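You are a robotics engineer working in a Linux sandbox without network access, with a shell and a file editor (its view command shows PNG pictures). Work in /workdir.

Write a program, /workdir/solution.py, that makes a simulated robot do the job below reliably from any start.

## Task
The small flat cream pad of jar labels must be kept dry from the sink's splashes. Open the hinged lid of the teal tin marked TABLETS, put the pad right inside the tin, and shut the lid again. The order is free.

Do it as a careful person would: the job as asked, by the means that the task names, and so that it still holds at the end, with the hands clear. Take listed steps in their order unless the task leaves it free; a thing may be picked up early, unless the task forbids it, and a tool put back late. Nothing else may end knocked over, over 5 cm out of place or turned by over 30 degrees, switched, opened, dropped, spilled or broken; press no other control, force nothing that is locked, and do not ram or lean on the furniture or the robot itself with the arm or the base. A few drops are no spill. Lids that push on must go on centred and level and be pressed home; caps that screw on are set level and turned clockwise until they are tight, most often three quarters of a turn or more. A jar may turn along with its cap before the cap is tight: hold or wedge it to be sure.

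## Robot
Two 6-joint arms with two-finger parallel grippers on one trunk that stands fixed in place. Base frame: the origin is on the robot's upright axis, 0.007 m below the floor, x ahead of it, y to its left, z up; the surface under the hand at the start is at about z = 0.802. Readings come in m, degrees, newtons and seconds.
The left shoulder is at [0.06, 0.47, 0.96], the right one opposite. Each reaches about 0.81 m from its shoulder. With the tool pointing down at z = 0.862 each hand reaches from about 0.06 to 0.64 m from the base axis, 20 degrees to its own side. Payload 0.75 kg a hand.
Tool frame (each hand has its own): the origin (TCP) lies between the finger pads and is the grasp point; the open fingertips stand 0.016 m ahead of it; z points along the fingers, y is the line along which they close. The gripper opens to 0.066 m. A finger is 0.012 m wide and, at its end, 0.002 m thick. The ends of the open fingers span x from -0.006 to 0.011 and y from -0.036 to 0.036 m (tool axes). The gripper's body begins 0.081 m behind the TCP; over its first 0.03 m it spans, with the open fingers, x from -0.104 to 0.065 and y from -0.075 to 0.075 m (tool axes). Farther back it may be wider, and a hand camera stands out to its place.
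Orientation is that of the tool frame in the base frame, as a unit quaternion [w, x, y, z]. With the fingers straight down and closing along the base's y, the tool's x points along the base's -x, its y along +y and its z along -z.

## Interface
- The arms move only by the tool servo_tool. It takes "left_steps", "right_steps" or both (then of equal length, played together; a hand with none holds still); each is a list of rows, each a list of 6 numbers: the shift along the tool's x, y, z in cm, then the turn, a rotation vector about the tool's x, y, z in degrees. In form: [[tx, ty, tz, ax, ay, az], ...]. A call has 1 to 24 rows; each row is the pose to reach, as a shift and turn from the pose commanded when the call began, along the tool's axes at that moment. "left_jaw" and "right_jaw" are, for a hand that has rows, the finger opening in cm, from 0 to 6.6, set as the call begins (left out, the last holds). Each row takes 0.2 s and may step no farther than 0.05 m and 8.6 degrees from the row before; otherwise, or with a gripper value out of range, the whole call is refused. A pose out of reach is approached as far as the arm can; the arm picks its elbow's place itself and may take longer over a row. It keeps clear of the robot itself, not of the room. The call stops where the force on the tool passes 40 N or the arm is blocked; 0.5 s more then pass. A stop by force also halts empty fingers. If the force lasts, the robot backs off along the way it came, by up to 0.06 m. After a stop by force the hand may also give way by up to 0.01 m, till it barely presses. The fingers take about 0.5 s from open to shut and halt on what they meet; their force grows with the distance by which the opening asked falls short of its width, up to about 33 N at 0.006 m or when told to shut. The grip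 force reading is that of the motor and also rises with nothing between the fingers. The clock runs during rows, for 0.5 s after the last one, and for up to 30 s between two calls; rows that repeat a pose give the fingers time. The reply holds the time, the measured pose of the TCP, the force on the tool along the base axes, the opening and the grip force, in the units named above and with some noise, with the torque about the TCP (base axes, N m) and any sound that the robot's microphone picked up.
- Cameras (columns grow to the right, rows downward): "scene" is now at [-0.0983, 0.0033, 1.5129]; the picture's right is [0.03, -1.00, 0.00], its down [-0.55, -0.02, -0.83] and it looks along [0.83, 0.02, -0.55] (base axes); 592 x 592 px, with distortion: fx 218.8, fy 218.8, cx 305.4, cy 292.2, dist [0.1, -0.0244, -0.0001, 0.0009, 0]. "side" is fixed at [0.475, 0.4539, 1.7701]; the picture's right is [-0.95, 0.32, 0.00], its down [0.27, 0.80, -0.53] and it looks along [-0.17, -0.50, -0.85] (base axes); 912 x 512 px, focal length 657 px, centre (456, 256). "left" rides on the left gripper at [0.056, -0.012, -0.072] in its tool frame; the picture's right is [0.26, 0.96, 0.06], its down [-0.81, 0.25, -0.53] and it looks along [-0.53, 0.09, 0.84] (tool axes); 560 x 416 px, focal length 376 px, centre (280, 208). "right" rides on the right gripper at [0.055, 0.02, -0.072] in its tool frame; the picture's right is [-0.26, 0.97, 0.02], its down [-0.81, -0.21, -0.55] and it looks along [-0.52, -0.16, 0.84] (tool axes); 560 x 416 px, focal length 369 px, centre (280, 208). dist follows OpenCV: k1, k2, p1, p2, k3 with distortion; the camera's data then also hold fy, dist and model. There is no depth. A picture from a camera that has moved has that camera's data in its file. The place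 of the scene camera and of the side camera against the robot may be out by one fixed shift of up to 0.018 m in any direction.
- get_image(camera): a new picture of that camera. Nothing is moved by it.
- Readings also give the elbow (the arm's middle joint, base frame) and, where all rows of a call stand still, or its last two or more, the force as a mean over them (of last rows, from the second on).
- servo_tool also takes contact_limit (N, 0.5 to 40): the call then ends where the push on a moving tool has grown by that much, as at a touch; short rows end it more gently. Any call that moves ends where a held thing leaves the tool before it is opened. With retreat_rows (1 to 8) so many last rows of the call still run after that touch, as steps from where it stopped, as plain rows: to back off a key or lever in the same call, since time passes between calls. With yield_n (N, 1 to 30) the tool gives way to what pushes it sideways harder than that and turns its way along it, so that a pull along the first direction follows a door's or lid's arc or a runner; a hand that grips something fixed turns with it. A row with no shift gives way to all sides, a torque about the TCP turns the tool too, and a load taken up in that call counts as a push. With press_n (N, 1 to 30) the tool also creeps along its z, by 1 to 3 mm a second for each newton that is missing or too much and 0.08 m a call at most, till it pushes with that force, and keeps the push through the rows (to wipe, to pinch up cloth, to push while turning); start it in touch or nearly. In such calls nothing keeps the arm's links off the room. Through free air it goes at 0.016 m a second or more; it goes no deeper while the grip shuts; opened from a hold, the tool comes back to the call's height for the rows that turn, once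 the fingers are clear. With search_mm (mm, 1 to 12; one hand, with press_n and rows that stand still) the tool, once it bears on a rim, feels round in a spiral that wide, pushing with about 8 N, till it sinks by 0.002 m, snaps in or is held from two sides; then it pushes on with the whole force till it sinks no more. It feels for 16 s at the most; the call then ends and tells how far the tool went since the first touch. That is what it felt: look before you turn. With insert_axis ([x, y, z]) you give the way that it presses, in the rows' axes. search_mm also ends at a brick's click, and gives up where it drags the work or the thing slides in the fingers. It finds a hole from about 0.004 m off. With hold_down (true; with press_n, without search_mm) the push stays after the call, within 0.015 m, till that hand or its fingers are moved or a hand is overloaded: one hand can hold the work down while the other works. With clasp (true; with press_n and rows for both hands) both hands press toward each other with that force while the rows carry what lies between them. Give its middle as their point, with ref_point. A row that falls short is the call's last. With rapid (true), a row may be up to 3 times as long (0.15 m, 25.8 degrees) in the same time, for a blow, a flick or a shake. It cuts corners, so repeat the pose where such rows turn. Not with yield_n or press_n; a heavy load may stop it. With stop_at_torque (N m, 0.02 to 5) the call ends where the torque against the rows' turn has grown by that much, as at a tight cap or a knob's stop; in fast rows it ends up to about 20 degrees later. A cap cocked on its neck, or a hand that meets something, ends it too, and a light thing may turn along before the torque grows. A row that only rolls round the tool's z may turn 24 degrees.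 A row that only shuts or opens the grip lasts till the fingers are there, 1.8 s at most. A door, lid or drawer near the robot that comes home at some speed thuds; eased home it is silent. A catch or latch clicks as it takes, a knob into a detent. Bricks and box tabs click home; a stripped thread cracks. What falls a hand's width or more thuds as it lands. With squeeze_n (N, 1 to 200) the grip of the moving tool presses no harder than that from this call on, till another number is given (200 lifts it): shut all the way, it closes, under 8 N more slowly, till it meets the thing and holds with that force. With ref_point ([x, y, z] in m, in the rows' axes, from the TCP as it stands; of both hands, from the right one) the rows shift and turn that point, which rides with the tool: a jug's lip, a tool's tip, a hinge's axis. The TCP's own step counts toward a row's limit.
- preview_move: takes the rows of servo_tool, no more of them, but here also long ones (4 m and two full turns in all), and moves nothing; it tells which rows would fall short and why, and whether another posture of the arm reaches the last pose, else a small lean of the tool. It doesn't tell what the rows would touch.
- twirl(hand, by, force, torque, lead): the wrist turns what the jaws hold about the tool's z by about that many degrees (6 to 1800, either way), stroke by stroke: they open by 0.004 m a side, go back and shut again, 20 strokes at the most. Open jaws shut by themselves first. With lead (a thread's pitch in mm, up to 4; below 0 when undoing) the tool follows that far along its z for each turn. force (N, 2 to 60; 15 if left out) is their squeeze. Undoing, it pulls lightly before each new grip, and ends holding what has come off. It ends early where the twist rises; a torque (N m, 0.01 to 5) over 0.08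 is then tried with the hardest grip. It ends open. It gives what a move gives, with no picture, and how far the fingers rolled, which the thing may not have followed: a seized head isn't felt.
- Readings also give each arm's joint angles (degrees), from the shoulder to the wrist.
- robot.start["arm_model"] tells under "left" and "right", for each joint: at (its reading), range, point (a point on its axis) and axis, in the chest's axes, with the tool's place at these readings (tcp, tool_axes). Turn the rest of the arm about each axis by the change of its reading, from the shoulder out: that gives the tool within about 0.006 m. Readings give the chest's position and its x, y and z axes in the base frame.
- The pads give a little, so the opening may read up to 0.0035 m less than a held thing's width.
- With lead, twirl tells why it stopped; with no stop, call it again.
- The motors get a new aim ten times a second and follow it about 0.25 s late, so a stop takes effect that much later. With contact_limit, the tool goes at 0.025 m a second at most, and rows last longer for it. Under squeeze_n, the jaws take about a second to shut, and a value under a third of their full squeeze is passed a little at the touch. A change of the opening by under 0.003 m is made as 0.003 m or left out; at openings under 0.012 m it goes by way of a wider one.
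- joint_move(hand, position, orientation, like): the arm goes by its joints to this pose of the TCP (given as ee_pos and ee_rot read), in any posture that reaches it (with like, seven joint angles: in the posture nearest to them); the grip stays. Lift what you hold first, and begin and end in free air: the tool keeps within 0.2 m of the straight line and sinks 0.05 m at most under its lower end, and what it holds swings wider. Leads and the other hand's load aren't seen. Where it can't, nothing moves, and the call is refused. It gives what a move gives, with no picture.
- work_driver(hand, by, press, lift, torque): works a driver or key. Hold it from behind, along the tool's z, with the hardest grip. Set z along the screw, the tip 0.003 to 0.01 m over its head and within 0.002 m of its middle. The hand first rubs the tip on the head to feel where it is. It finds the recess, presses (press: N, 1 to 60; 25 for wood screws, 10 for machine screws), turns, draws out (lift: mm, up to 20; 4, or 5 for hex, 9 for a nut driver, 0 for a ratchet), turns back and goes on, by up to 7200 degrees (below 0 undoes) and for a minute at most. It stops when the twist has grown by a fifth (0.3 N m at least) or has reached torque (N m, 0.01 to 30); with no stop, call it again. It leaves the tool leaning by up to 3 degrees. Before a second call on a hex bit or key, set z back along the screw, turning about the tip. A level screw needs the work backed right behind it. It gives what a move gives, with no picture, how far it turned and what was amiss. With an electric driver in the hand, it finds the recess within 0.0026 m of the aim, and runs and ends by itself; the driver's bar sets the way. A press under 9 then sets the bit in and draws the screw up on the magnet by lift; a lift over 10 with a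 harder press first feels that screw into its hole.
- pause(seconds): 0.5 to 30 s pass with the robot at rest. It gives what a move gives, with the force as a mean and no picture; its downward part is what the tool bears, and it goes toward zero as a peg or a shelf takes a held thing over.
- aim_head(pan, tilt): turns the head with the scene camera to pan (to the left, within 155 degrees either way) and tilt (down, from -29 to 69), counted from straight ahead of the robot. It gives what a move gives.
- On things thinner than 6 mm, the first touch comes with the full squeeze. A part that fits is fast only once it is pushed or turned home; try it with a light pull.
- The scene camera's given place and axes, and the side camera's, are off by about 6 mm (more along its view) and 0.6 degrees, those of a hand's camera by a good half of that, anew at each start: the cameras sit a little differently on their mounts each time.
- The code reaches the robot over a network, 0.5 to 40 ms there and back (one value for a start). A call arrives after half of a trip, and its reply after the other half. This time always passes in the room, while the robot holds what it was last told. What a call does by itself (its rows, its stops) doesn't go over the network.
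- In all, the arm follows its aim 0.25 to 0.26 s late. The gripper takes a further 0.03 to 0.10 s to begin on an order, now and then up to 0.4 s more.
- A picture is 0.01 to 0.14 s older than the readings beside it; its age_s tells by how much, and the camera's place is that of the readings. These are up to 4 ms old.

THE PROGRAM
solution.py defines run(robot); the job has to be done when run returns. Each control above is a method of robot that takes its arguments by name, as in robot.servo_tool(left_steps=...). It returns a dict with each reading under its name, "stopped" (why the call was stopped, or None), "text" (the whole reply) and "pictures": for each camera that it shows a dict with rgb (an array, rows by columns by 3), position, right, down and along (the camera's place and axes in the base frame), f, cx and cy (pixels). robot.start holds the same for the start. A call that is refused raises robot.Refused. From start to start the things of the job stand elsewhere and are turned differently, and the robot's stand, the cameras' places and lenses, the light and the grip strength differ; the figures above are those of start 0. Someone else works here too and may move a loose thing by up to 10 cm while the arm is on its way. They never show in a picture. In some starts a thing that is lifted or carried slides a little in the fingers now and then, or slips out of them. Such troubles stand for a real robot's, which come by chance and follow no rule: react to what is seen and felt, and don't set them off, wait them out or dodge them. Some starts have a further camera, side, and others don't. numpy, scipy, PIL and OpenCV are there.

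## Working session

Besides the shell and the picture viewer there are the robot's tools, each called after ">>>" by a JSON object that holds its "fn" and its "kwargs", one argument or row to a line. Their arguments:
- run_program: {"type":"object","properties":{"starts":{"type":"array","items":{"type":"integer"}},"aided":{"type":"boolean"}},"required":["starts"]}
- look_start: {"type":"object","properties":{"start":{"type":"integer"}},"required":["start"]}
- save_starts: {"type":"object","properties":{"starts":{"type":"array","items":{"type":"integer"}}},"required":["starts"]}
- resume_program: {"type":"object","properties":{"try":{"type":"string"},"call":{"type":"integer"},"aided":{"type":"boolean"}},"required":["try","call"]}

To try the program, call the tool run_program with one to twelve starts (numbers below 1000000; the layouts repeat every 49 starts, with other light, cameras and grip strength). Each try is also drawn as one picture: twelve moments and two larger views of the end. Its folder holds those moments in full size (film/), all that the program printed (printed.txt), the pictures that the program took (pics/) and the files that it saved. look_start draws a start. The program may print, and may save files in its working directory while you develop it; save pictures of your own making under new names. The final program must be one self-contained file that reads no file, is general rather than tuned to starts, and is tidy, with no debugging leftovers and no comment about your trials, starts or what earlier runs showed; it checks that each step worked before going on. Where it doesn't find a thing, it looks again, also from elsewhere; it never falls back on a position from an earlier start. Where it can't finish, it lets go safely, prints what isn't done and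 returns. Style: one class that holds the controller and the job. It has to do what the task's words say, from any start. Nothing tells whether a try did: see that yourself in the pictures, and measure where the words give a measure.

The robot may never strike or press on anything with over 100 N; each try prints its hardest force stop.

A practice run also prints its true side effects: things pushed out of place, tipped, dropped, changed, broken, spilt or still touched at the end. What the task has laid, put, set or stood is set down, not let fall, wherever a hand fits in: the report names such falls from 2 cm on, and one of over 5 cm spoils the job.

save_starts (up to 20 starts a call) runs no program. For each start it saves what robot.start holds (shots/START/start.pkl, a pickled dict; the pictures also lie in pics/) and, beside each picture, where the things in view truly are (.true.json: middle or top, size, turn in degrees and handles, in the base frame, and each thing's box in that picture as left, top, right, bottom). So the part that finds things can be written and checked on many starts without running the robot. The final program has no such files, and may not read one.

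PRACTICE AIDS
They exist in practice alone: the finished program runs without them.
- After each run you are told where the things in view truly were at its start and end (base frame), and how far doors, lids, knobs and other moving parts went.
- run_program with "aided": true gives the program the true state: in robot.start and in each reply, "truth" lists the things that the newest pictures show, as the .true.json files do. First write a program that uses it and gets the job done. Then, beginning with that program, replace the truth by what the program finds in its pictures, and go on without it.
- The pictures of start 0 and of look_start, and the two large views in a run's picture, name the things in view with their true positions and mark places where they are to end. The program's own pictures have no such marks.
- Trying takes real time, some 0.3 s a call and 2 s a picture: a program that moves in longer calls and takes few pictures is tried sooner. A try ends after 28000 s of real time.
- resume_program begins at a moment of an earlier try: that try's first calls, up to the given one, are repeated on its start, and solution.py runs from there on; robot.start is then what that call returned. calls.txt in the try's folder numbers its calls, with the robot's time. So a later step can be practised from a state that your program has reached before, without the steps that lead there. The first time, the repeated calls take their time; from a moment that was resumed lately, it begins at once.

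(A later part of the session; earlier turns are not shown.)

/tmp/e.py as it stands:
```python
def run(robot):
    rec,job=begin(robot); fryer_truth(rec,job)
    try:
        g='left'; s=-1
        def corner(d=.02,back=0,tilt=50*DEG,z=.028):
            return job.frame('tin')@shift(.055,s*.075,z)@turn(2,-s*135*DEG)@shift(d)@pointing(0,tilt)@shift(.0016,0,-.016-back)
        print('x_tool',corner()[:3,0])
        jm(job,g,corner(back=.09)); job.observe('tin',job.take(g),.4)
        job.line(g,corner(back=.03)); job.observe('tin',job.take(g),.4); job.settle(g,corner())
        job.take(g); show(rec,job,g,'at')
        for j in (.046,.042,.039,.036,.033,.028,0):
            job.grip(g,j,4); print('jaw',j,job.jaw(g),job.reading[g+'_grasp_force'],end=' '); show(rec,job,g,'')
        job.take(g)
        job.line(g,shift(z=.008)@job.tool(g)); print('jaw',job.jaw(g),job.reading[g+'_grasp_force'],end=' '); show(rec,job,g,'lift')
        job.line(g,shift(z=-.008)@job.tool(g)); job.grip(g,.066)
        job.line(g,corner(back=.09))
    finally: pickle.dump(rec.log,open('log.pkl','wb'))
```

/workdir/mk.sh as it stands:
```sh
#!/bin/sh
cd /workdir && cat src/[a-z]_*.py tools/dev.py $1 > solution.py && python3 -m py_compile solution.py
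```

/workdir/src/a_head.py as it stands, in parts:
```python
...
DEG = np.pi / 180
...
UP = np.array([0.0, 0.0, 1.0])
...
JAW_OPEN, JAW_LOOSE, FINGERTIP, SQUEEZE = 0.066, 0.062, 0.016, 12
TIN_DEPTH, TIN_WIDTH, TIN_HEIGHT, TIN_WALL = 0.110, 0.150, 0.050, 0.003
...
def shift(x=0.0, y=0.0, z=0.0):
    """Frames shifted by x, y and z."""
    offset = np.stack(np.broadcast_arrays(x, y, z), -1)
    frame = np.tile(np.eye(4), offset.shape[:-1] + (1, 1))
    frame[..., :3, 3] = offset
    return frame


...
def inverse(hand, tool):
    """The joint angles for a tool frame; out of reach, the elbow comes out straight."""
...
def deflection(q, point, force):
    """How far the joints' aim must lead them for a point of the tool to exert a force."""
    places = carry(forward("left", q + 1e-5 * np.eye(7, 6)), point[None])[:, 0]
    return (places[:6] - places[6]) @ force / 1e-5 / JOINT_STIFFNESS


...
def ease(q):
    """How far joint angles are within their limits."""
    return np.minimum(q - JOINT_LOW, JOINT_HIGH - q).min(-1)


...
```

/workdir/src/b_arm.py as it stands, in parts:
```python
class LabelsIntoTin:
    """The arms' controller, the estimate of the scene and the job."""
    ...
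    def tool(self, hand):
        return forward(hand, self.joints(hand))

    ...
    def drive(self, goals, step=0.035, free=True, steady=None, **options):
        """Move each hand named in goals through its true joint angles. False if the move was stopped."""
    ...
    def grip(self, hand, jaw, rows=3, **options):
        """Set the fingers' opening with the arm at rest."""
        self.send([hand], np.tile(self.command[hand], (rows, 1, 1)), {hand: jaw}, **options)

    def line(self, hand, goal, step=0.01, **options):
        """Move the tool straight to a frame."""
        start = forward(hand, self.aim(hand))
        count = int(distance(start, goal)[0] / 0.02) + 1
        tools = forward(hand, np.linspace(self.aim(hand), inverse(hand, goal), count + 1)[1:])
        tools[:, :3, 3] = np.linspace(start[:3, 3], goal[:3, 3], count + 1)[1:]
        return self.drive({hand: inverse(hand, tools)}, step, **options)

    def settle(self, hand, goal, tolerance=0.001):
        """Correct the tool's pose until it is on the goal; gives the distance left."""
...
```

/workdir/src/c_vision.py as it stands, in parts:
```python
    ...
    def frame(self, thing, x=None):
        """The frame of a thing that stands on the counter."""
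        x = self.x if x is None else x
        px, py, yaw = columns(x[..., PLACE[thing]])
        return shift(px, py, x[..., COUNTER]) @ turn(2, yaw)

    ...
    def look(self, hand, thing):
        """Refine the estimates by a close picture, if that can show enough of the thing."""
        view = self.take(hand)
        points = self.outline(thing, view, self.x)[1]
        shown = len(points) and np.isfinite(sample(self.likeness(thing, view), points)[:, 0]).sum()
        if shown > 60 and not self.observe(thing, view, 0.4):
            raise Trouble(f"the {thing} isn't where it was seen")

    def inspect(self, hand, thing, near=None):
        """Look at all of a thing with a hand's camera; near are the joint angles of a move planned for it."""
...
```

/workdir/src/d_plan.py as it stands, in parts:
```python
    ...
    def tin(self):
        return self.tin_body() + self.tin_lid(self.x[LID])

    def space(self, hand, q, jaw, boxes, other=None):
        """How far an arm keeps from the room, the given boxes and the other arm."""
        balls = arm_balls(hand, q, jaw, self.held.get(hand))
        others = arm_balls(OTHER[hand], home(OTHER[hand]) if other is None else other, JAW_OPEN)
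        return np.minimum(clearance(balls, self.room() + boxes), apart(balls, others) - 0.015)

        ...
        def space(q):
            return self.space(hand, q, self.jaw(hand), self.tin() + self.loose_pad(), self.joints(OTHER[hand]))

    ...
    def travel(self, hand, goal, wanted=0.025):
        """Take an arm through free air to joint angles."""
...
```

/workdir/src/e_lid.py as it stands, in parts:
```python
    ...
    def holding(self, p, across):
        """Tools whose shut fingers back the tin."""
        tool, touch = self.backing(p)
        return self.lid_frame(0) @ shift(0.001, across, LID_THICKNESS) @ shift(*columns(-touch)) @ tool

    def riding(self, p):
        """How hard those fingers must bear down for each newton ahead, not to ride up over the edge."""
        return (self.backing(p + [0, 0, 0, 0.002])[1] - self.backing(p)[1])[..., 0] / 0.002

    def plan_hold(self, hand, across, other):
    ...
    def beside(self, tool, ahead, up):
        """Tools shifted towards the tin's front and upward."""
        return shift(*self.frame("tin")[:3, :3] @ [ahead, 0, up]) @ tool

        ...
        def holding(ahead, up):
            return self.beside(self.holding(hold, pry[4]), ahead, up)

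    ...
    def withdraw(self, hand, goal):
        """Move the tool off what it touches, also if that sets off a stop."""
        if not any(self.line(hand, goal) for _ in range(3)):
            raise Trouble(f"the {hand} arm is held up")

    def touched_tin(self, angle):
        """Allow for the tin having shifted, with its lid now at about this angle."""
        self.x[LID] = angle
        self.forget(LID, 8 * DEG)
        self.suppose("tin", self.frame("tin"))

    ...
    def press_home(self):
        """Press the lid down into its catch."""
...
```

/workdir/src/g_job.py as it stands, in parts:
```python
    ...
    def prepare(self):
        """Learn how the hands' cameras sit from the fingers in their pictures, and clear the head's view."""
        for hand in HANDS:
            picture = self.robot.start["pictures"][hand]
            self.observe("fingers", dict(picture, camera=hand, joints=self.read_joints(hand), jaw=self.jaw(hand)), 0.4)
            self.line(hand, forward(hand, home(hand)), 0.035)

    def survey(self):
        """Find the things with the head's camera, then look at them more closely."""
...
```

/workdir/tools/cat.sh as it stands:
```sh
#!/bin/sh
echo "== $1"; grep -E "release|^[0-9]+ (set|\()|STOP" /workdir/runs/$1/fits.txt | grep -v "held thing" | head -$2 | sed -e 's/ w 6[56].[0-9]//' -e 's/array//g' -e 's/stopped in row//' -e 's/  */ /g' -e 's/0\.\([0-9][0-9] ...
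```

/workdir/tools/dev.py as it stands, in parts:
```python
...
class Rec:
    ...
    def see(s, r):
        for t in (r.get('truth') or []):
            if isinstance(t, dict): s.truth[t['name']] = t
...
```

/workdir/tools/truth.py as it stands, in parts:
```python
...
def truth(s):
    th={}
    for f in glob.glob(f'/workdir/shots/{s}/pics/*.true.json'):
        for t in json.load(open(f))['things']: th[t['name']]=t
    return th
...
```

```bash
cd /workdir && for r in 015_start37 016_start37 017_start37 018_start37; do echo "== $r"; cut -c1-150 runs/$r/printed.txt | tail -14; done; echo; cut -c1-130 runs/030_start26/printed.txt | head -30;  cut -c1-130 runs/031_start26/printed.txt
```

```text
== 015_start37
truth [ 0.394 -0.035] [-178.   -0.] 0.917
x_tool [-0.4701  0.4384 -0.766 ]
q [-67.   7. 108.  47.  26. -60.]
6 tin/left 0.71 at 0.394 -0.035 -178 z0 0.917 lid 0.4 rel [4.8 5.5 1. ] dq [-0.2  0.  -0.2  0.3 -0.7 -0.6]
8 tin/left 0.40 at 0.394 -0.035 -178 z0 0.917 lid 0.0 rel [-0.1  3.4  0.9] dq [-0.5 -0.1  0.1  1.6 -0.9 -1.5]
14 at tin [0.394, -0.035, 0.942] -88.0 0 lid -0.0 F [1.5, -2.8, -6.0] 
jaw 0.046 0.0461 0.0 16  tin [0.394, -0.035, 0.942] -88.0 0 lid -0.0 F [0.7, -0.6, -8.8] 
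jaw 0.042 0.0425 0.1 18  tin [0.398, -0.041, 0.942] -88.0 0 lid -0.0 F [1.9, 1.3, -8.3] 
jaw 0.039 0.0392 0.0 20  tin [0.398, -0.041, 0.942] -88.0 0 lid -0.0 F [2.1, -3.8, -5.3] 
jaw 0.036 0.0364 0.2 22  tin [0.398, -0.041, 0.942] -88.0 0 lid -0.0 F [1.8, -4.7, -6.5] 
jaw 0.033 0.0328 0.1 24  tin [0.399, -0.042, 0.942] -88.0 0 lid -0.0 F [2.8, -3.4, -7.2] 
jaw 0.028 0.0281 0.5 26  tin [0.4, -0.043, 0.942] -88.0 0 lid -0.0 F [4.3, -2.9, -7.1] 
jaw 0 0.0 16.4 28  tin [0.412, -0.057, 0.942] -89.0 0 lid -0.0 F [1.7, -2.1, -7.9] 
jaw 0.0 16.5 31 lift tin [0.412, -0.057, 0.942] -89.0 0 lid -0.0 F [1.9, -0.7, -9.5] 
== 016_start37
6 tin/right 0.98 at 0.394 -0.035 -178 z0 0.917 lid -0.1 rel [-6.7  4.3  0.2] dq [ 0.1  0.2  0.3 -0.6  0.6 -0.9]
q [-76.  13. 113. 102.  27.   5.]
9 tin/left 0.98 at 0.394 -0.035 -178 z0 0.917 lid -0.0 rel [ 7.2 -8.7  0.8] dq [-0.6 -0.1 -0.3  0.3 -0.5 -0.1]
11 tin/left 0.87 at 0.394 -0.035 -178 z0 0.917 lid -0.0 rel [1.2 0.6 0.5] dq [-0.7 -0.1 -0.2  0.5 -0.5 -0.4]
14 tin/right 0.99 at 0.394 -0.035 -178 z0 0.917 lid -0.1 rel [-0.5 -1.1  1.1] dq [ 0.2  0.   0.2 -1.4  0.7 -0.1]
 pry [ 3.4  0.7 -0.3] [  4. -13.   3.] hold [-2.  0. 18.] [-0. -2.  1.] 0.0137 0.0 at [0.394, -0.035, 0.942] -88.0 0 lid -0.0
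 pry [ 1.3  2.2 -0.4] [ 11. -14.   3.] hold [-2.  1. 18.] [-1. -2.  1.] 0.0133 0.0 in [0.394, -0.035, 0.942] -88.0 0 lid -0.0
 pry [ 0.7  2.9 -0.6] [ 14. -14.   3.] hold [-2.  1. 20.] [-1. -2.  1.] 0.013 0.0 in [0.395, -0.035, 0.942] -87.0 0 lid -0.0
 pry [-0.2  4.4 -1.1] [ 16. -15.   3.] hold [-2. -1. 17.] [-2. -2.  1.] 0.013 0.0 in [0.396, -0.035, 0.942] -87.0 0 lid -0.0
 pry [ 0.   4.7 -1.1] [1. 1. 1.] hold [-2.  0. 19.] [-3. -1.  1.] 0.0194 0.1 jaw [0.397, -0.037, 0.942] -86.0 0 lid 0.0
 pry [ 0.3  4.7 -1.2] [-1.  2. -0.] hold [-2. -0. 18.] [-4. -1.  0.] 0.0256 0.1 jaw [0.398, -0.039, 0.942] -84.0 0 lid 0.0
 pry [ 0.8  4.9 -1.5] [-2.  1. -1.] hold [-5. -1. 19.] [-4. -0.  1.] 0.0302 0.1 jaw [0.399, -0.04, 0.942] -83.0 0 lid 0.0
 pry [ 1.5  4.9 -1.8] [2. 1. 0.] hold [-5. -1. 20.] [-5.  1.  1.] 0.0392 0.1 jaw [0.4, -0.042, 0.942] -81.0 0 lid 0.1
 pry [ 58.2 -52.4  34.4] [-5. 15. -5.] hold [ 1.  1. -8.] [ 1.  2. 30.] 0.013 0.1 off [0.401, -0.043, 0.942] -81.0 0 lid -0.0
== 017_start37
q [36. 29. 73. 53. 44. 12.]
6 tin/right 0.91 at 0.394 -0.035 -178 z0 0.917 lid -0.0 rel [-2.6  7.3 -0.2] dq [ 0.1  0.2  0.3 -0.5  0.5 -0.8]
q [-65.  16.  85.  23.  31. -93.]
8 tin/left 0.95 at 0.394 -0.035 -178 z0 0.917 lid 0.3 rel [-1.   4.1 -1.8] dq [-0.2  0.3 -0.2  0.4 -0.4 -0.3]
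10 tin/left 0.99 at 0.394 -0.035 -178 z0 0.917 lid 0.3 rel [-2.3  1.3 -0.3] dq [-0.4  0.2 -0.   1.  -0.9 -1.1]
12 tin/right 0.98 at 0.394 -0.035 -178 z0 0.917 lid 0.3 rel [-1.4 -0.4  0.5] dq [ 0.2  0.1  0.3 -1.   0.5 -0.1]
 pry [ 3.5 -0.  -2.7] [  3. -13.  -2.] hold [-1.  1. 18.] [-3. -3. -1.] 0.0659 0.0 [] at [0.395, -0.034, 0.942] -87.0 0 lid -0.0
 pry [-2.3  4.1 -0.3] [ 11. -18.  -2.] hold [-1. -0. 19.] [-3. -3. -2.] 0.0659 0.0 [] in [0.395, -0.034, 0.942] -87.0 0 lid -0.0
 pry [-2.5  2.7 -1.4] [ 10. -17.  -4.] hold [-2. -1. 18.] [-4. -3. -2.] 0.0659 0.1 [] lever [0.395, -0.034, 0.942] -87.0 0 lid 0.1
 pry [-3.6  1.5 -2.6] [ 11. -21.  -5.] hold [-1. -1. 19.] [-5. -3. -1.] 0.0659 0.1 [] lever [0.396, -0.035, 0.942] -87.0 0 lid 0.1
 pry [-3.7  1.6 -3.4] [ 10. -22.  -7.] hold [ 1. -0. 18.] [-5. -3. -1.] 0.0659 0.0 [] lever [0.397, -0.036, 0.943] -86.0 1 lid 0.1
 pry [-3.7  1.7 -3.2] [ 10. -24.  -7.] hold [ 0. -1. 18.] [-5. -3. -1.] 0.0659 0.0 [] lever [0.397, -0.037, 0.943] -85.0 2 lid 0.1
 pry [-1.  -1.5  7.6] [-7. 18. -5.] hold [ 1.  0. 19.] [-5. -3. -1.] 0.0659 0.1 [] lift [0.397, -0.039, 0.942] -82.0 1 lid 0.1
 pry [ 28.4 -42.6  38.1] [-4. 17. -1.] hold [ 1.  1. -8.] [ 0.  3. 31.] 0.0659 0.0 [] off [0.396, -0.042, 0.942] -81.0 0 lid -0.0
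== 018_start37
0 fingers/left 0.79 mount [-1.4  1.  -2.2]
0 fingers/right 0.99 mount [-2.4  2.3  7.7]
truth [ 0.394 -0.035] [-178.   -0.] 0.917
0.00382232411856891 left [-1.     -0.3902  0.7854  0.4975] [ 0.     -1.8023  0.9814  1.4493]
q [36. 29. 73. 53. 44. 12.]
6 tin/right 0.90 at 0.394 -0.035 -178 z0 0.917 lid -0.0 rel [-2.3  7.2 -0.1] dq [ 0.1  0.2  0.3 -0.5  0.5 -0.9]
q [-65.  16.  85.  23.  31. -93.]
8 tin/left 0.93 at 0.394 -0.035 -178 z0 0.917 lid 0.2 rel [-0.6  4.2 -1.9] dq [-0.1  0.3 -0.2  0.3 -0.5 -0.2]
10 tin/left 0.99 at 0.394 -0.035 -178 z0 0.917 lid 0.2 rel [-2.2  1.3 -0.1] dq [-0.3  0.2  0.   1.  -0.9 -1. ]
12 tin/right 1.00 at 0.394 -0.035 -178 z0 0.917 lid 0.2 rel [-1.6 -0.5  0.5] dq [ 0.2  0.1  0.3 -1.1  0.5 -0.2]
 pry [ 2.4  1.1 -2.7] [  4. -18.   0.] hold [ 0.  4. 26.] [-3. -3. -2.] 0.0659 0.1 [] at [0.395, -0.035, 0.942] -87.0 1 lid -0.0
 pry [-11.5   6.6  11.9] [ 10. -26.  -6.] hold [ 3.  9. 30.] [-11.   0.   2.] 0.0662 0.5 [] lever [0.4, -0.039, 0.953] -85.0 8 lid -0.0
 pry [-1.3 -0.4 14.1] [-9. 25.  3.] hold [ 1.  5. 30.] [-8. -2. -2.] 0.0659 0.0 [] lift [0.397, -0.04, 0.949] -82.0 8 lid -0.0
 pry [ 30.7 -43.8  39.5] [-5. 17. -0.] hold [ -0.   1. -10.] [1. 2. 4.] 0.0659 0.0 [] off [0.393, -0.046, 0.943] -82.0 2 lid -0.0

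-1 [-0.85 -0.    0.53] [-57.  23.  16.] x 55 slide [-8.3, -16.5]
-1 [-0.83  0.15  0.54] [-53.  30.  12.] x 56 slide [-4.7, -12.9]
-1 [-0.86  0.28  0.42] [-65.  22.  -7.] x 56 slide [-5.6, -15.0]
-1 [-0.81  0.44  0.38] [-61.  43.  -6.] x 57 slide [-0.6, -11.5]
-1 [-0.61  0.04  0.79] [-36.  18.  21.] x 55 slide [-7.4, -15.2]
-1 [-0.62  0.14  0.77] [-36.  21.  15.] x 55 slide [-5.8, -13.0]
-1 [-0.6   0.31  0.74] [-43.  13. -13.] x 54 slide [-0.9, -11.1]
-1 [-0.61  0.43  0.67] [-43.  26.  -8.] x 55 slide [-5.9, -13.8]
-1 [-0.58  0.65  0.49] [-53.  39. -21.] x 56 slide [-1.8, -10.0]
-1 [-0.35  0.08  0.93] [-15.  17.  39.] x 55 slide [-7.2, -15.0]
-1 [-0.29  0.16  0.94] [-17.  12.   9.] x 54 slide [-2.8, -16.2]
-1 [-0.28  0.29  0.91] [-21.  15.  -8.] x 55 slide [-2.3, -15.0]
-1 [-0.31  0.45  0.84] [ 4. 33. 45.] x 55 slide [-7.9, -15.7]
-1 [-0.34  0.67  0.66] [-44.  29. -35.] x 54 slide [-6.7, -12.6]
1 [0.35 0.07 0.93] [-16.  15.  34.] x 57 slide [-1.2, -11.7]
1 [0.28 0.16 0.95] [-11.  17.  31.] x 58 slide [-2.2, -16.3]
1 [0.29 0.29 0.91] [-20.  16.  -4.] x 58 slide [-2.5, -13.6]
1 [0.28 0.45 0.85] [-1. 32. 33.] x 58 slide [-5.9, -12.3]
1 [0.25 0.62 0.75] [-0. 42. 24.] x 57 slide [-5.7, -12.3]
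1 [ 0.58 -0.02  0.81] [-18.  32.  64.] x 60 slide [-6.4, -12.0]
1 [0.6  0.14 0.79] [-37.  16.   8.] x 59 slide [-1.4, -10.5]
1 [0.61 0.3  0.73] [-16.  41.  43.] x 61 slide [-4.2, -9.9]
1 [0.59 0.48 0.65] [-45.  28. -12.] x 60 slide [-6.0, -13.5]
1 [0.58 0.64 0.5 ] [-50.  41. -17.] x 61 slide [-1.2, -11.1]
1 [ 0.86 -0.    0.51] [-57.  26.  17.] x 64 slide [-4.9, -12.8]
1 [0.85 0.16 0.5 ] [-56.  33.  11.] x 64 slide [-6.5, -10.9]
1 [0.85 0.29 0.45] [-61.  30.  -2.] x 64 slide [-5.1, -14.7]
1 [0.87 0.39 0.28] [-75.  12. -21.] x 68 slide []
1 [0.75 0.6  0.28] [-71.  39. -25.] x 62 slide []
l -1 [ 0.89 -0.25  0.38] s 1 in 14 side -0 turn 0
r -1 [0.19 0.43 0.88] s -1 in 17 side -0 turn -0
l -1 [0.72 0.54 0.45] s -1 in 20 side 7 turn 3
r -1 [0.4  0.35 0.85] s 1 in 18 side -1 turn -1
l -1 [0.65 0.69 0.31] s 1 in 14 side 6 turn 5
r -1 [0.13 0.61 0.78] s -1 in 18 side 0 turn -0
l 1 [-0.84  0.08  0.53] s -1 in 13 side 0 turn -0
r 1 [-0.36  0.37  0.86] s -1 in 16 side 0 turn -0
l 1 [-0.86  0.26  0.43] s -1 in 15 side -0 turn -0
r 1 [-0.2   0.44  0.88] s -1 in 17 side -0 turn -1
l 1 [-0.82  0.52  0.26] s -1 in 16 side 10 turn 6
r -1 [-0.15  0.55  0.82] s 1 in 22 side 0 turn 0
l -1 [0.53 0.76 0.36] s 1 in 14 side 9 turn 6
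r -1 [0.58 0.18 0.79] s -1 in 20 side 1 turn -0
l -1 [0.79 0.4  0.46] s -1 in 14 side 1 turn -0
r -1 [0.46 0.31 0.83] s -1 in 23 side -0 turn 1
l -1 [0.7  0.54 0.46] s -1 in 23 side 7 turn 3
r 1 [0.45 0.54 0.71] s 1 in 15 side 0 turn 1
l 1 [-0.67  0.54  0.5 ] s 1 in 16 side 5 turn 2
r 1 [-0.52  0.16  0.84] s -1 in 20 side 0 turn -1
l 1 [-0.76  0.45  0.46] s -1 in 15 side 6 turn 4
r 1 [-0.47  0.35  0.81] s 1 in 16 side 1 turn 0
l 1 [-0.69  0.62  0.38] s 1 in 15 side 8 turn 5
r 1 [-0.46  0.56  0.69] s -1 in 16 side 0 turn -0
```

```bash
cd /workdir && cat e.py; tail -32 runs/018_start37/solution.py | cut -c1-200
```

```text
def work(job):
    job.prepare(); job.survey(); rec=job.robot; yaw0=job.x[34]
    def wall(hand): return job.frame('tin')@turn(2,-SIDE[hand]*np.pi/2)@shift(TIN_WIDTH/2,0,.04)
    todo={'left':[(a,b) for a in (.85,-.85,.65,-.65) for b in (.1,.3,.55)],'right':[(a,b) for a in (.15,-.15,.45,-.45) for b in (.1,.3,.55)]}
    for k in range(12):
      for hand in HANDS:
        dx,dy=todo[hand][k]; side=SIDE[hand]
        if k==0: job.inspect(hand,'tin')
        pose=lambda p,x,y,z=0: wall(hand)@shift(x,y,z)@job.lever(p,0)[0]
        s=-1 if job.x[34]>yaw0 else 1
        P=job.random.uniform([-1,1,-1.5,0.05,-1.2,0],[1,1,1.5,.9,1.2,0],(8000,6)); T=pose(P,0,0)
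        q=inverse(hand,np.stack([pose(P,.002,-.015),pose(P,.002,.015),pose(P,.02,0)],1))
        ok=job.margin(hand,q,JAW_OPEN,job.tin(),job.joints(OTHER[hand]),0.0003)>-1e-4; ok&=job.margin(hand,q,JAW_OPEN,[],job.joints(OTHER[hand]),0.008)>-1e-4; P,T=P[ok],T[ok]
        if not len(P): continue
        D=-wall(hand)[:3,0]@T[:,:3,:3]; D[:,1]*=np.sign(P[:,0]); i=np.hypot(D[:,0]-dx,D[:,1]-dy).argmin(); p=P[i]
        try: job.travel(hand,inverse(hand,pose(p,.025,-.015*s)),.012)
        except Trouble: continue
        job.observe('tin',job.take(hand),.4); a=rec.tin(); W=wall(hand)
        job.settle(hand,pose(p,.002,-.017*s),.002); job.line(hand,pose(p,-.016,.015*s),.005); job.line(hand,pose(p,.03,0,.01))
        job.take('scene'); b=rec.tin(); m=1e3*(b-a)[:2]@W[:2,:2]; job.x[PLACE['tin']]+=(b-a)[:3]; job.loosen(PLACE['tin'],[.001,.001,.02])
        print(hand[0],int(np.sign(p[0])),D[i].round(2),'s',s,'in %.0f side %.0f turn %.0f'%(-m[0],s*m[1],s*(b-a)[2]/DEG))
LabelsIntoTin.work=work
    T=forward(h,q); J=[]
    for j in range(6):
        U=forward(h,q+1e-6*np.eye(6)[j]); J.append(np.r_[(U-T)[:3,3],Rotation.from_matrix(U[:3,:3]@T[:3,:3].T).as_rotvec()]/1e-6)
    return np.array(J).T
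def fryer_truth(rec,job):
    a,b=(rec.truth.get(n+' fryer dial') for n in ('left','right'))
    if not (a or b): a=dict(centre=[.68,.17])
    a=np.array(a['centre'][:2]) if a else np.array(b['centre'][:2])+[0,.175]; b=np.array(b['centre'][:2]) if b else a-[0,.175]; d=a-b
    job.x[PLACE['fryer']]=[*(a+b)/2,np.arctan2(d[1],d[0])-np.pi/2]
def run(robot):
    rec,job=begin(robot); fryer_truth(rec,job)
    try:
        res=[]
        for h in HANDS:
            sc,p=job.plan_pry(h); q=inverse(h,job.prying(p,PRY_LEVER)); s2,p2=job.plan_hold(OTHER[h],q); res.append((min(sc,s2),h,p,p2))
        sc,h,p,p2=max(res,key=lambda r:r[0]); g=OTHER[h]; print(sc,h,p,p2)
        n=job.frame('tin')[:3,0]; F=job.frame('tin')[:3,:3].T
        pry=lambda *a,**k: job.prying(p,*a,**k)
        hold=lambda up=0: shift(z=up)@job.holding(p2)
        jm(job,g,hold(.07)); job.observe('tin',job.take(g),.35)
        jm(job,h,pry(out=.01,back=.09,up=.03)); job.observe('tin',job.take(h),.35)
        job.line(h,pry(out=.006,back=.04)); job.observe('tin',job.take(h),.35)
        job.line(g,hold(.02)); job.observe('tin',job.take(g),.35); job.grip(g,0); job.line(g,hold(.008))
        job.press(g,-UP,22,hold_down=True)
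        job.settle(h,pry(out=.003,up=-.003),.0015); job.take(h)
        def rep(i,T): print(' pry',(F@(job.tool(h)-T)[:3,3]*1000).round(1),(F@job.reading[h+'_force']).round(0),'hold',(F@job.reading[g+'_force']).round(0),(F@(job.tool(g)-hold())[:3,3]*1000).round(0)
        rep('at',pry())
        job.drive(h,inverse(h,np.array([pry(out=-.018,up=-.003)]+[pry(PRY_LEVER*k/5,out=-.018,up=.003) for k in range(7)])),.004,free=False); rep('lever',pry(PRY_LEVER*1.2))
        job.take(h)
        job.line(h,pry(PRY_LEVER,out=0,up=.012),.003,free=False); rep('lift',pry(PRY_LEVER))
        job.line(g,hold(.06)); job.line(h,pry(PRY_LEVER,out=.005)); job.line(h,pry(out=.03,back=.06)); rep('off',pry())
    finally: pickle.dump(rec.log,open('log.pkl','wb'))
```

```bash
cd /workdir && for d in runs/02[5-9]* runs/032_start22; do grep -E "^[0-9]+ (5|10|15|20|25|30) |heard" $d/fits.txt | sed -e 's/| tin.*lid/lid/' -e 's/ w [0-9.]*//' -e 's/^[0-9]* //' | tr '\n' ';' | cut -c1-220 | sed "s|^|${d##*/}: |"; done; python3 - <<'E'
import json,glob
f=sorted(glob.glob('/workdir/shots/10/pics/*true.json'))[0]
for f in sorted(glob.glob('/workdir/shots/10/pics/*scene*true.json')): print(open(f).read()[:1500])
E
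```

```text
028_start2: heard: click;5  l -0,-1,-1 F 1,1,12 lid -0.0;10  l -0,-1,-2 F 1,0,12 lid -0.0;15  l -0,-1,-2 F 4,1,18 lid -0.0;20  l -0,-1,-2 F 6,1,23 lid -0.0;25  l -0,-1,-2 F -2,0,24 lid -0.0;
028_start23: 5  l -1,0,3 F 0,0,15 lid 1.7;heard: click;10  l -0,0,-0 F -2,-2,15 lid -0.0;15  l -0,0,-0 F 1,3,16 lid -0.0;20  l -0,0,-1 F 0,-1,21 lid -0.0;25  l -0,0,-1 F -0,2,26 lid -0.0;
029_start1: heard: click;5  r -0,1,3 F 6,1,15 lid -0.0;
029_start37: heard: click;5  l 0,1,1 F -2,1,15 lid -0.0;
029_start4: heard: click;5  r -1,1,2 F -3,0,11 lid -0.0;
029_start45: 5  l -1,1,4 F 0,-5,11 lid 1.6;heard: click;10  l -1,0,1 F -2,10,19 lid -0.0;
029_start47: heard: click;5  r 0,2,4 F -3,-4,11 lid -0.0;
029_start5: 5  r 0,1,4 F 1,-1,15 lid 1.7;heard: click;10  r 0,1,1 F 6,2,18 lid -0.0;
032_start22: heard: click;5  l 1,0,-1 F 1,0,9 lid -0.0;
{"time_s": 0.0, "things": [{"name": "tablets tin lid", "centre": [0.49, -0.015, 0.959], "handles": [[0.486, 0.047, 0.959]], "moves": "turns", "axis": [1.0, 0.07, 0.0], "pivot": [0.493, -0.073, 0.956], "now": -0.0, "shut_open": [0.0, 100.0], "box": [272, 312, 320, 354]}, {"name": "pad of jar labels", "centre": [0.391, 0.134, 0.908], "size": [0.08, 0.055, 0.006], "yaw": 28.0, "tilt": 0, "foot_top_z": [0.905, 0.911], "box": [223, 360, 255, 391]}, {"name": "tablets tin", "centre": [0.49, -0.016, 0.93], "size": [0.15, 0.11, 0.05], "yaw": -176.0, "tilt": 0, "foot_top_z": [0.905, 0.955], "box": [277, 351, 319, 367]}, {"name": "left fryer dial", "centre": [0.597, 0.242, 1.153], "handles": [[0.594, 0.242, 1.154]], "moves": "turns", "axis": [0.92, -0.01, -0.39], "pivot": [0.602, 0.242, 1.151], "now": 0.0, "shut_open": [0.0, 240.0], "box": [188, 245, 200, 257]}, {"name": "right fryer dial", "centre": [0.596, 0.067, 1.153], "handles": [[0.593, 0.067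, 1.154]], "moves": "turns", "axis": [0.92, -0.01, -0.39], "pivot": [0.601, 0.067, 1.151], "now": 0.0, "shut_open": [0.0, 240.0], "box": [257, 245, 268, 257]}]}grep: runs/026_start17/fits.txt: No such file or directory
grep: runs/027_start17/fits.txt: No such file or directory
```

```bash
cd /workdir && for r in 020_start13 021_start37 021_start13; do echo "== $r"; cut -c1-140 runs/$r/printed.txt | grep -v "tin/\|fingers\|^q \|truth" | tail -12; done; for r in 023_start10 022_start2; do echo == $r; cut -c1-150 runs/$r/printed.txt | tail -22; done
```

```text
== 020_start13
(0.02, 0.03) l [19.8 -0.  -5.6] [-11. -12.  -6.] r [-16.    1.8  -0. ] [18. -8. -4.]
hold l [20.  -0.1 -5.5] [-11. -12.  -5.] r [ 69.2 -42.6  33.1] [ 1. -2. 25.]
0.004 l [ 11.1  -5.4 -15.7] [16. 10.  4.] r [ 69.2 -42.7  33.1] [-1. -3. 25.]
0 l [ 10.6  -8.5 -17.5] [21. 12.  3.] r [ 69.1 -42.8  33.1] [-1. -2. 26.]
-0.004 l [ 10.2 -11.9 -17.8] [24. 12.  2.] r [ 69.1 -42.8  33. ] [-0. -2. 26.]
-0.008 l [  9.5 -14.7 -18.4] [25. 11.  3.] r [ 68.9 -43.1  33. ] [-2. -2. 27.]
-0.012 l [  8.8 -18.2 -19. ] [28. 10.  4.] r [ 68.7 -43.5  33. ] [-2. -3. 25.]
-0.016 l [  7.7 -20.9 -19.3] [30. 11.  4.] r [ 68.3 -44.   33. ] [-2. -2. 27.]
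-0.02 l [  4.6 -21.4 -19.5] [29. 10.  3.] r [ 67.2 -46.   33.5] [-2. -3. 26.]
-0.025 l [ -6.7 -15.7 -19.9] [26. 13.  3.] r [ 63.9 -51.7  33.7] [-3. -7. 24.]
-0.03 l [-11.3 -14.5 -21.2] [29. 13.  3.] r [ 63.  -53.   33.5] [-4. -7. 25.]
41 pushed tin [0.426, -0.05, 0.932] -180.0 0 lid -0.0 F [-8.7, 29.9, 2.9] 
== 021_start37
 hook [ 0.4  2.1 -8.7] [  5. -18.   3.] hold [-0.  1.  1.] [-22. -12.   0.] [] at [0.394, -0.036, 0.942] -88.0 0 lid -0.0
 hook [ 0.5  2.2 -8.8] [  4. -18.   3.] hold [-0.  0. -1.] [ 8.  7. 11.] [] 0.5 [0.394, -0.036, 0.942] -88.0 0 lid -0.0
STOP 21 stopped in row 6 (right hand): the force on the tool passed its limit at 40 N (the readings are from after the stop); the commanded 
 hook [ 0.7  2.3 -8.8] [ 1. -5. -0.] hold [ 0.  0. -0.] [ 9.  4. -1.] [] 1 [0.394, -0.036, 0.942] -88.0 0 lid -0.0
 hook [ 0.9 -2.   1.5] [ -3.  22. -11.] hold [ 0. -0.  0.] [ 5.  3. -1.] [] 3 [0.393, -0.034, 0.943] -89.0 1 lid 0.1
 hook [-0.5 -2.7  7. ] [ -0.   8. -12.] hold [-0. -0.  1.] [3. 4. 1.] [] 6 [0.392, -0.034, 0.945] -90.0 4 lid 0.1
 hook [-1.3 -1.8 14.3] [  1.   0. -15.] hold [-1. -0.  1.] [2. 3. 1.] [] 10 [0.391, -0.034, 0.949] -89.0 8 lid 0.1
 hook [ 37.2 -10.1  -0.2] [-2. 19. -6.] hold [-30.   1.  37.] [21. 10. -4.] [] off [0.392, -0.035, 0.942] -89.0 0 lid -0.0
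== 021_start13
 hook [ 0.8 -1.4 -9.1] [11. 13.  4.] hold [ 1. -3.  2.] [-19.  12.   4.] [] at [0.418, -0.041, 0.932] 173.0 0 lid -0.0
 hook [ 0.8 -1.5 -9.2] [11. 12.  3.] hold [ 1. -3.  1.] [-8.  0. 14.] [] 0.5 [0.418, -0.041, 0.932] 173.0 0 lid -0.0
 hook [ 0.8 -1.5 -9.2] [12. 11.  4.] hold [ 1. -3.  1.] [-10.  -4.  24.] [] 1 [0.418, -0.041, 0.932] 173.0 0 lid -0.0
 hook [ 0.5 -0.6 -3.8] [  1.  -3. -15.] hold [ 2. -3.  1.] [-10.  -4.  24.] [] 3 [0.417, -0.04, 0.932] 173.0 0 lid 0.0
 hook [ 0.6  0.2 -3.5] [ -0.  -4. -16.] hold [ 2. -2.  1.] [-9. -4. 25.] [] 6 [0.416, -0.039, 0.932] 173.0 0 lid 0.1
 hook [ 0.3 -0.2  5.6] [  4.  -1. -16.] hold [ 2. -2.  2.] [-14.  -4.  28.] [] 10 [0.416, -0.039, 0.932] 173.0 0 lid 4.9
STOP 31 stopped in row 5 (right hand): the held thing left the tool; the commanded pose is now the measured one
 hook [ 41.4   2.6 -18.5] [ -7. -16.  -7.] hold [-13.   6.   4.] [ 1. -1.  0.] [] off [0.412, -0.042, 0.932] 171.0 0 lid 11.0
== 023_start10
lead corner [ 0.0084 -0.031   0.016   1.    ]
STOP 8 stopped in row 10 (left hand): the force on the tool passed its limit at 40 N (the readings are from after the stop); the commanded pose is now
STOP 10 stopped in row 5 (left hand): the force on the tool passed its limit at 42 N (the readings are from after the stop); the commanded pose is now
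STOP 14 stopped in row 5 (left hand): the force on the tool passed its limit at 40 N (the readings are from after the stop); the commanded pose is now
STOP 20 stopped in row 13 (left hand): the force on the tool passed its limit at 40 N (the readings are from after the stop); the commanded pose is no
21 (0, -7) hook [122.3   0.5 100. ] -1,-4,2 hold 2,-2,-0 F -1,2,1 tin -0,1,25 -176.0 0 lid -0.0
STOP 22 stopped in row 13 (left hand): the force on the tool passed its limit at 40 N (the readings are from after the stop); the commanded pose is no
23 (12, -7) hook [121.   -9.7 103. ] 0,1,0 hold 2,-2,0 F -2,0,1 tin -0,1,25 -176.0 0 lid -0.0
STOP 24 stopped in row 15 (left hand): the force on the tool passed its limit at 40 N (the readings are from after the stop); the commanded pose is no
25 (12, -3) hook [112.3 -14.7 107.2] 1,-3,2 hold 2,-2,-0 F -1,0,2 tin -0,0,25 -177.0 0 lid -0.0
STOP 26 stopped in row 9 (left hand): the force on the tool passed its limit at 40 N (the readings are from after the stop); the commanded pose is now
27 (12, 0) hook [111.7 -15.4 107.6] -1,-9,5 hold 1,-3,-0 F -1,0,1 tin -1,0,25 -177.0 0 lid -0.0
STOP 28 stopped in row 9 (left hand): the force on the tool passed its limit at 40 N (the readings are from after the stop); the commanded pose is now
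29 (12, 3) hook [111.1 -15.6 107.7] 3,5,1 hold 1,-3,-0 F -0,-0,0 tin -1,-1,25 -177.0 0 lid -0.0
STOP 30 stopped in row 9 (left hand): the force on the tool passed its limit at 40 N (the readings are from after the stop); the commanded pose is now
31 (12, 7) hook [110.2 -16.6 108.6] 4,6,-1 hold 1,-3,-0 F -1,1,1 tin -1,-1,25 -178.0 0 lid -0.0
STOP 32 stopped in row 7 (left hand): the force on the tool passed its limit at 40 N (the readings are from after the stop); the commanded pose is now
33 (18, 7) hook [109.6 -17.1 110.1] -1,-3,3 hold 0,-3,0 F -0,0,1 tin -1,-1,25 -178.0 0 lid -0.0
STOP 34 stopped in row 15 (left hand): the force on the tool passed its limit at 40 N (the readings are from after the stop); the commanded pose is no
35 (18, 12) hook [101.8 -21.7 113.5] -5,-10,3 hold -5,-8,-0 F -2,3,1 tin -7,-4,25 178.0 0 lid -0.0
STOP 36 stopped in row 8 (left hand): the force on the tool passed its limit at 49 N (the readings are from after the stop); the commanded pose is now
39 off hook [105.3 -21.3 112.5] 3,6,-1 hold -32,0,50 F -1,1,3 tin -7,-4,25 178.0 0 lid -0.0
== 022_start2
1.2 hook z -8 F 2 hold 4,1,-2 F -21,3,24 tin 3,1,25 19.0 0 lid -0.0
4 hook z -0 F -12 hold 5,-0,-2 F -18,4,24 tin 3,-0,25 19.0 0 lid 0.0
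7 hook z -0 F -15 hold 5,-0,-2 F -19,3,24 tin 4,-1,25 19.0 0 lid 0.1
10 hook z 1 F -17 hold 5,-1,-2 F -20,3,24 tin 4,-1,25 19.0 0 lid 0.1
13 hook z 2 F -20 hold 5,-1,-2 F -21,3,25 tin 4,-1,26 19.0 1 lid 0.1
16 hook z 4 F -21 hold 6,-0,-2 F -21,2,26 tin 5,-0,27 19.0 2 lid 0.1
20 hook z 8 F -23 hold 6,-0,-2 F -21,2,29 tin 6,1,29 20.0 4 lid 0.1
STOP 37 stopped in row 3 (left hand): the held thing left the tool; the commanded pose is now the measured one
```

```bash
cd /workdir && tools/cat.sh 032_start22 30 | tail -7; tools/cat.sh 032_start47 30 | tail -8;  tools/cat.sh 032_start27 80 | tail -42 | sed -e 's/ l [-0-9,]* F.*|/ |/' -e 's/tin \[.*\]//' | grep -v "set\|(16, 0,"
```

```text
61 STOP 11 (right hand): the force on the tool passed its limit [3.8, -2.5, 1.3] [-0.1, -0.9, -1.9]
71 release the catch right [-118, -4] (([ .047, -1.2717, .487, -.426, -.001, -1.5411]), ([ .161, 0.53 , -1.833 , 0.017 ]))
88 set r 2,0,3 F 2,-1,-10 l -1,0,1 F -13,-11,-4 w 0.0 | tin [0.438, 0.074, 0.942] 13.0 1 lid 0.1
90 (16, 0, 0.002) r -1,-0,1 F 33,-13,0 l -0,-0,2 F -19,-4,-3 w 0.0 | tin [0.438, 0.075, 0.941] 12.0 0 lid 0.2
92 (16, 13, 0) r -1,1,2 F 34,-17,-2 l 1,-1,2 F -21,-5,-3 w 0.0 | tin [0.438, 0.074, 0.941] 13.0 1 lid 2.6
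94 (16, 26, 0) r -1,1,3 F 33,-18,-6 l 1,-1,2 F -20,-6,-3 w 0.0 | tin [0.437, 0.074, 0.941] 12.0 1 lid 4.8
96 (0, 26, 0) r -0,1,-2 F 5,-5,1 l 1,-1,2 F 1,1,0 w 0.0 | tin [0.437, 0.074, 0.941] 12.0 0 lid 2.8
110 set r 3,1,1 F -1,-2,-9 l -1,-0,-2 F -13,12,1 w 0.0 | tin [0.44, -0.074, 0.928] 60.0 0 lid 0.0
112 (16, 0, 0.002) r -6,1,0 F 18,11,-6 l 2,3,0 F -15,2,-2 w 0.0 | tin [0.434, -0.069, 0.928] 60.0 0 lid 0.1
114 (16, 13, 0) r -6,2,-3 F 14,0,-11 l 2,3,0 F -14,1,-3 w 0.0 | tin [0.435, -0.068, 0.928] 60.0 1 lid 0.4
116 (16, 26, 0) r -6,1,1 F 5,-20,-2 l 2,3,0 F -14,1,-3 w 0.0 | tin [0.435, -0.068, 0.929] 61.0 2 lid 4.5
118 (0, 26, 0) r -5,3,2 F -5,-9,-0 l 1,1,-0 F 5,-5,-1 w 0.0 | tin [0.435, -0.068, 0.928] 60.0 0 lid 7.2
182 STOP 5 (left hand): the force on the tool passed its limit a [0.0, -2.1, 0.6] [0.0, 0.1, 0.8]
183 STOP 15 (left hand): the force on the tool passed its limit [-1.7, 2.2, 0.1] [0.1, -0.1, 1.2]
184 STOP 16 (left hand): the force on the tool passed its limit [-2.5, 2.7, -0.1] [-0.7, -0.4, 0.7]
== 032_start27
9 release the catch right [-126, -14] (([ .832, -1.2729, .426, -.853, -0.012 , -.897]), ([-.226, 1.2128, .629, 0.017 ]))
31 (16, 13, 0) r 1,0,-3 F 16,-2,-8 |  72.0 0 lid 0.4
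33 (16, 26, 0) r 1,0,-1 F 15,-2,-9 |  73.0 1 lid 0.8
35 (0, 26, 0) r 3,1,1 F 8,8,-0 |  74.0 3 lid 0.1
45 release the catch right [-126, -15] (([ 0.763 , -1.3619, .543, -.666, -.011, -.582]), ([-.221, 1.2136, .637, .016]))
68 (16, 13, 0) r 2,-3,2 F 33,12,1 |  74.0 0 lid 0.1
70 (16, 26, 0) r 4,-5,-1 F 29,5,2 |  73.0 0 lid 0.1
72 (0, 26, 0) r 6,-4,1 F 5,-2,-1 |  74.0 1 lid 0.1
81 release the catch right [-126, -18] (([ .368, -1.5115, .578, -.664, -.011, -0.63 ]), ([-.297, 1.2168, .575, .016]))
99 STOP 6 (right hand): the force on the tool passed its limit [3.1, -2.2, -0.1] [-1.4, -1.7, -1.1]
118 release the catch right [-126, -18] (([ .432, -1.5208, .583, -0.674 , -0.012 , -.632]), ([-.263, 1.2031, .345, 0.017 ]))
137 STOP 6 (right hand): the force on the tool passed its limit [-3.1, 6.8, -1.2] [-3.1, -2.2, -2.0]
146 release the catch right [-126, -18] (([ 1. , -1.5229, .591, -0.692 , -.011, -.635]), ([-.249, 1.2024, .455, .016]))
166 STOP 6 (right hand): the force on the tool passed its limit [-3.7, 8.9, 0.7] [-1.8, -0.8, -0.9]
176 release the catch right [-126, -15] (([ .752, -1.3099, .416, -0.896 , -0.012 , -1.0743]), ([-.240, 1.2123, -.010, 0.017 ]))
196 STOP 6 (right hand): the force on the tool passed its limit [2.3, -2.5, 1.4] [1.6, 0.8, -0.6]
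214 release the catch right [-126, -18] (([ 0.621 , -1.5183, .584, -.674, -0.012 , -.633]), ([-.253, 1.2064, .025, 0.017 ]))
235 (16, 13, 0) r 0,-5,-6 F 27,3,-1 |  70.0 0 lid -0.0
237 (16, 26, 0) r 4,-8,3 F 29,3,5 |  69.0 3 lid 0.1
239 (0, 26, 0) r 5,-7,5 F -12,-19,-1 |  70.0 5 lid 0.2
249 release the catch right [-126, -14] (([ .715, -1.3612, .533, -0.648 , -0.012 , -.577]), ([-.187, 1.1948, 0.5 , 0.017 ]))
269 (16, 13, 0) r 1,-0,-0 F 30,10,1 |  72.0 0 lid 0.4
271 (16, 26, 0) r 4,-4,1 F 31,9,2 |  70.0 2 lid 0.1
273 (0, 26, 0) r 5,-3,2 F -2,-8,-5 |  71.0 2 lid 0.1
283 release the catch right [-126, -16] (([-.618, -1.3485, .605, -.754, -0.012 , -.766]), ([-.205, 1.1637, .227, 0.017 ]))
303 STOP 6 (right hand): the force on the tool passed its limit [-2.6, 7.4, 1.0] [1.1, -0.7, -1.4]
```

```bash
cd /workdir && cat > e.py <<'E'
def st(job,h,T):
    rec=job.robot; rec.see(rec.r.get_image(camera='scene')); t=rec.truth['tablets tin']; F=job.frame('tin')[:3,:3].T
    d=F@(job.tool(h)-T)[:3,3]*1000; f=F@job.reading[h+'_force']
    return '[%.0f,%.0f F%.0f,%.0f t%s L%s]'%(d[0],d[2],f[0],f[2],t['tilt'],rec.truth['tablets tin lid']['now'])
def work(job):
    job.prepare(); job.survey(); rec=job.robot; hand,holder='left','right'
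    for p in ([1,0,.3,0,.035,0],[1,.5,.3,.0,.035,0],[-1,.5,.3,0,.035,0],[1,.5,.3,.4,.035,0],[1,.9,.3,-.2,.035,0]):
        p=np.array(p,float); p[4]*=-1
        pose=lambda x,z: job.frame('tin')@shift(TIN_DEPTH/2+x,p[4],.0505+z)@job.lever(p,0)[0]
        if job.space(hand,inverse(hand,pose(.002,0)),JAW_OPEN,job.tin())<0: p[4]*=-1
        q=inverse(hand,pose(.002,0)); print(p,ease(q).round(2),job.space(hand,q,JAW_OPEN,job.tin()).round(4),end=' ')
        if ease(q)<0: continue
        hold=job.plan_hold(holder,p[4],q)[1]; holding=lambda a,u: job.beside(job.holding(hold,p[4]),a,u)
        job.inspect(holder,'tin'); job.travel(holder,inverse(holder,holding(-.015,.035)))
        job.inspect(hand,'tin'); job.travel(hand,inverse(hand,pose(.035,-.005))); job.look(hand,'tin'); job.look(holder,'tin')
        job.settle(hand,pose(.004,-.006),.0015); job.grip(holder,0); job.settle(holder,holding(-.012,0),.002); job.line(holder,holding(-.001,0),.005,free=False)
        tip,front=np.array([0,-np.sign(p[0])*JAW_OPEN/2,FINGERTIP]),job.frame('tin')[:3,0]; brace=inverse(holder,holding(0,0)); counter=front-job.riding(hold)*UP
        for force,up in ((6,-.006),(6,-.002),(6,.002),(6,.006),(12,.006),(18,.006),(18,.010),(0,0)):
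            lever=inverse(hand,pose(0,up))
            ok=job.drive({hand:[lever+deflection(lever,tip,-force*front)],holder:[brace+deflection(brace,FINGERTIP*UP,force*counter)]},.004,free=False,steady=holder)
            print(st(job,hand,pose(0,0)),end='' if ok else 'STOP')
        print()
        job.withdraw(holder,holding(-.012,.004)); job.withdraw(hand,pose(.035,0)); job.withdraw(holder,holding(-.015,.035)); job.grip(holder,JAW_OPEN); job.touched_tin(0)
        job.inspect(hand,'tin')
        if rec.tin()[3]>DEG: job.press_home()
LabelsIntoTin.work=work
E
./mk.sh e.py
```

```text
(no output)
```

>>> {"fn": "run_program", "kwargs": {
  "starts": [10],
  "aided": true
}}

```text
start 10: the program ran to its end; ended at 224 s after 196 calls; force stops 0; side effects: none; picture: runs/033_start10/film.png
truly, at the start (base frame, m): tablets tin lid middle [0.49, -0.015, 0.959], turned to -0.0 degrees (shut 0.0, open 100.0); pad of jar labels middle [0.391, 0.134, 0.908], turned 28.0 degrees; tablets tin middle [0.49, -0.016, 0.93], turned -176.0 degrees; left fryer dial middle [0.597, 0.242, 1.153], turned to 0.0 degrees (shut 0.0, open 240.0); right fryer dial middle [0.596, 0.067, 1.153], turned to 0.0 degrees (shut 0.0, open 240.0)
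truly, at the end (base frame, m): tablets tin lid middle [0.497, -0.022, 0.959], turned to -0.0 degrees (shut 0.0, open 100.0); pad of jar labels middle [0.391, 0.134, 0.908], turned 28.0 degrees; tablets tin middle [0.497, -0.023, 0.93], turned -176.0 degrees; right fryer drawer middle [0.638, 0.067, 0.982], slid to 0.0 (shut 0.0, open 0.2); right fryer dial middle [0.596, 0.067, 1.153], turned to 0.0 degrees (shut 0.0, open 240.0); left fryer drawer middle [0.639, 0.242, 0.982], slid to 0.0 (shut 0.0, open 0.2); left fryer dial middle [0.597, 0.242, 1.153], turned to 0.0 degrees (shut 0.0, open 240.0); air fryer middle [0.732, 0.154, 1.058], turned -90.0 degrees
truly, parts that move: tablets tin lid turns from 0 (shut) to 100 (open) degrees: -0 at the start, -0 to 0.1 on the way, -0 at the end; left fryer dial turns from 0 (shut) to 240 (open) degrees: 0 at the start, 0 to 0 on the way, 0 at the end; right fryer dial turns from 0 (shut) to 240 (open) degrees: 0 at the start, 0 to 0 on the way, 0 at the end; right fryer drawer slides from 0 (shut) to 200 (open) mm: 0 at the start, 0 to 0 on the way, 0 at the end; left fryer drawer slides from 0 (shut) to 200 (open) mm: 0 at the start, 0 to 0 on the way, 0 at the end; hot tap turns from 0 (shut) to 80 (open) degrees: 0 at the start, 0 to 0 on the way, 0 at the end
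[1.    0.    0.3   0.    0.035 0.   ] 0.23 0.0018 [3,-6 F21,3 t0 L-0.0][3,-5 F11,-9 t0 L-0.0][3,-3 F8,-12 t0 L-0.0][3,1 F9,-11 t0 L0.0][3,1 F13,-8 t1 L0.1][3,2 F15,-9 t1 L0.1][3,7 F13,-7 t4 L0.1][4,-0 F4,5 t0 L-0.0]
[1.    0.5   0.3   0.    0.035 0.   ] 0.15 0.0011 [1,-5 F19,1 t0 L-0.0][1,-4 F3,-8 t0 L-0.0][1,-5 F6,-12 t0 L-0.0][1,-1 F8,-11 t2 L-0.0][0,1 F12,-11 t3 L-0.0][1,2 F20,-9 t3 L-0.0][1,9 F18,-10 t7 L-0.0][1,0 F-1,5 t0 L-0.0]
[-1.     0.5    0.3    0.     0.035  0.   ] 0.14 0.001 [1,-5 F16,2 t0 L-0.0][1,-5 F0,-10 t0 L-0.0][1,-2 F5,-11 t0 L-0.0][1,0 F6,-11 t0 L-0.0][-0,3 F12,-10 t1 L-0.0][0,4 F18,-6 t2 L-0.0][0,6 F17,-11 t3 L-0.0][1,1 F-1,5 t0 L-0.0]
[1.    0.5   0.3   0.4   0.035 0.   ] 0.16 0.0011 [1,-6 F17,2 t0 L-0.0][1,-6 F8,-10 t0 L-0.0][1,-3 F5,-12 t0 L-0.0][1,0 F5,-12 t0 L-0.0][0,2 F14,-9 t1 L-0.0][-0,2 F16,-6 t1 L0.0][-0,2 F20,-12 t1 L0.0][1,-0 F-1,6 t0 L-0.0]
[ 1.     0.9    0.3   -0.2    0.035  0.   ] 0.17 0.0021 [3,-7 F24,2 t0 L-0.0][3,-5 F7,-7 t0 L-0.0][3,-0 F8,-8 t0 L-0.0][3,1 F10,-9 t0 L0.0][2,1 F12,-7 t0 L0.0][2,1 F17,-7 t0 L0.0][2,1 F17,-12 t0 L0.0][2,-2 F0,5 t0 L-0.0]
```

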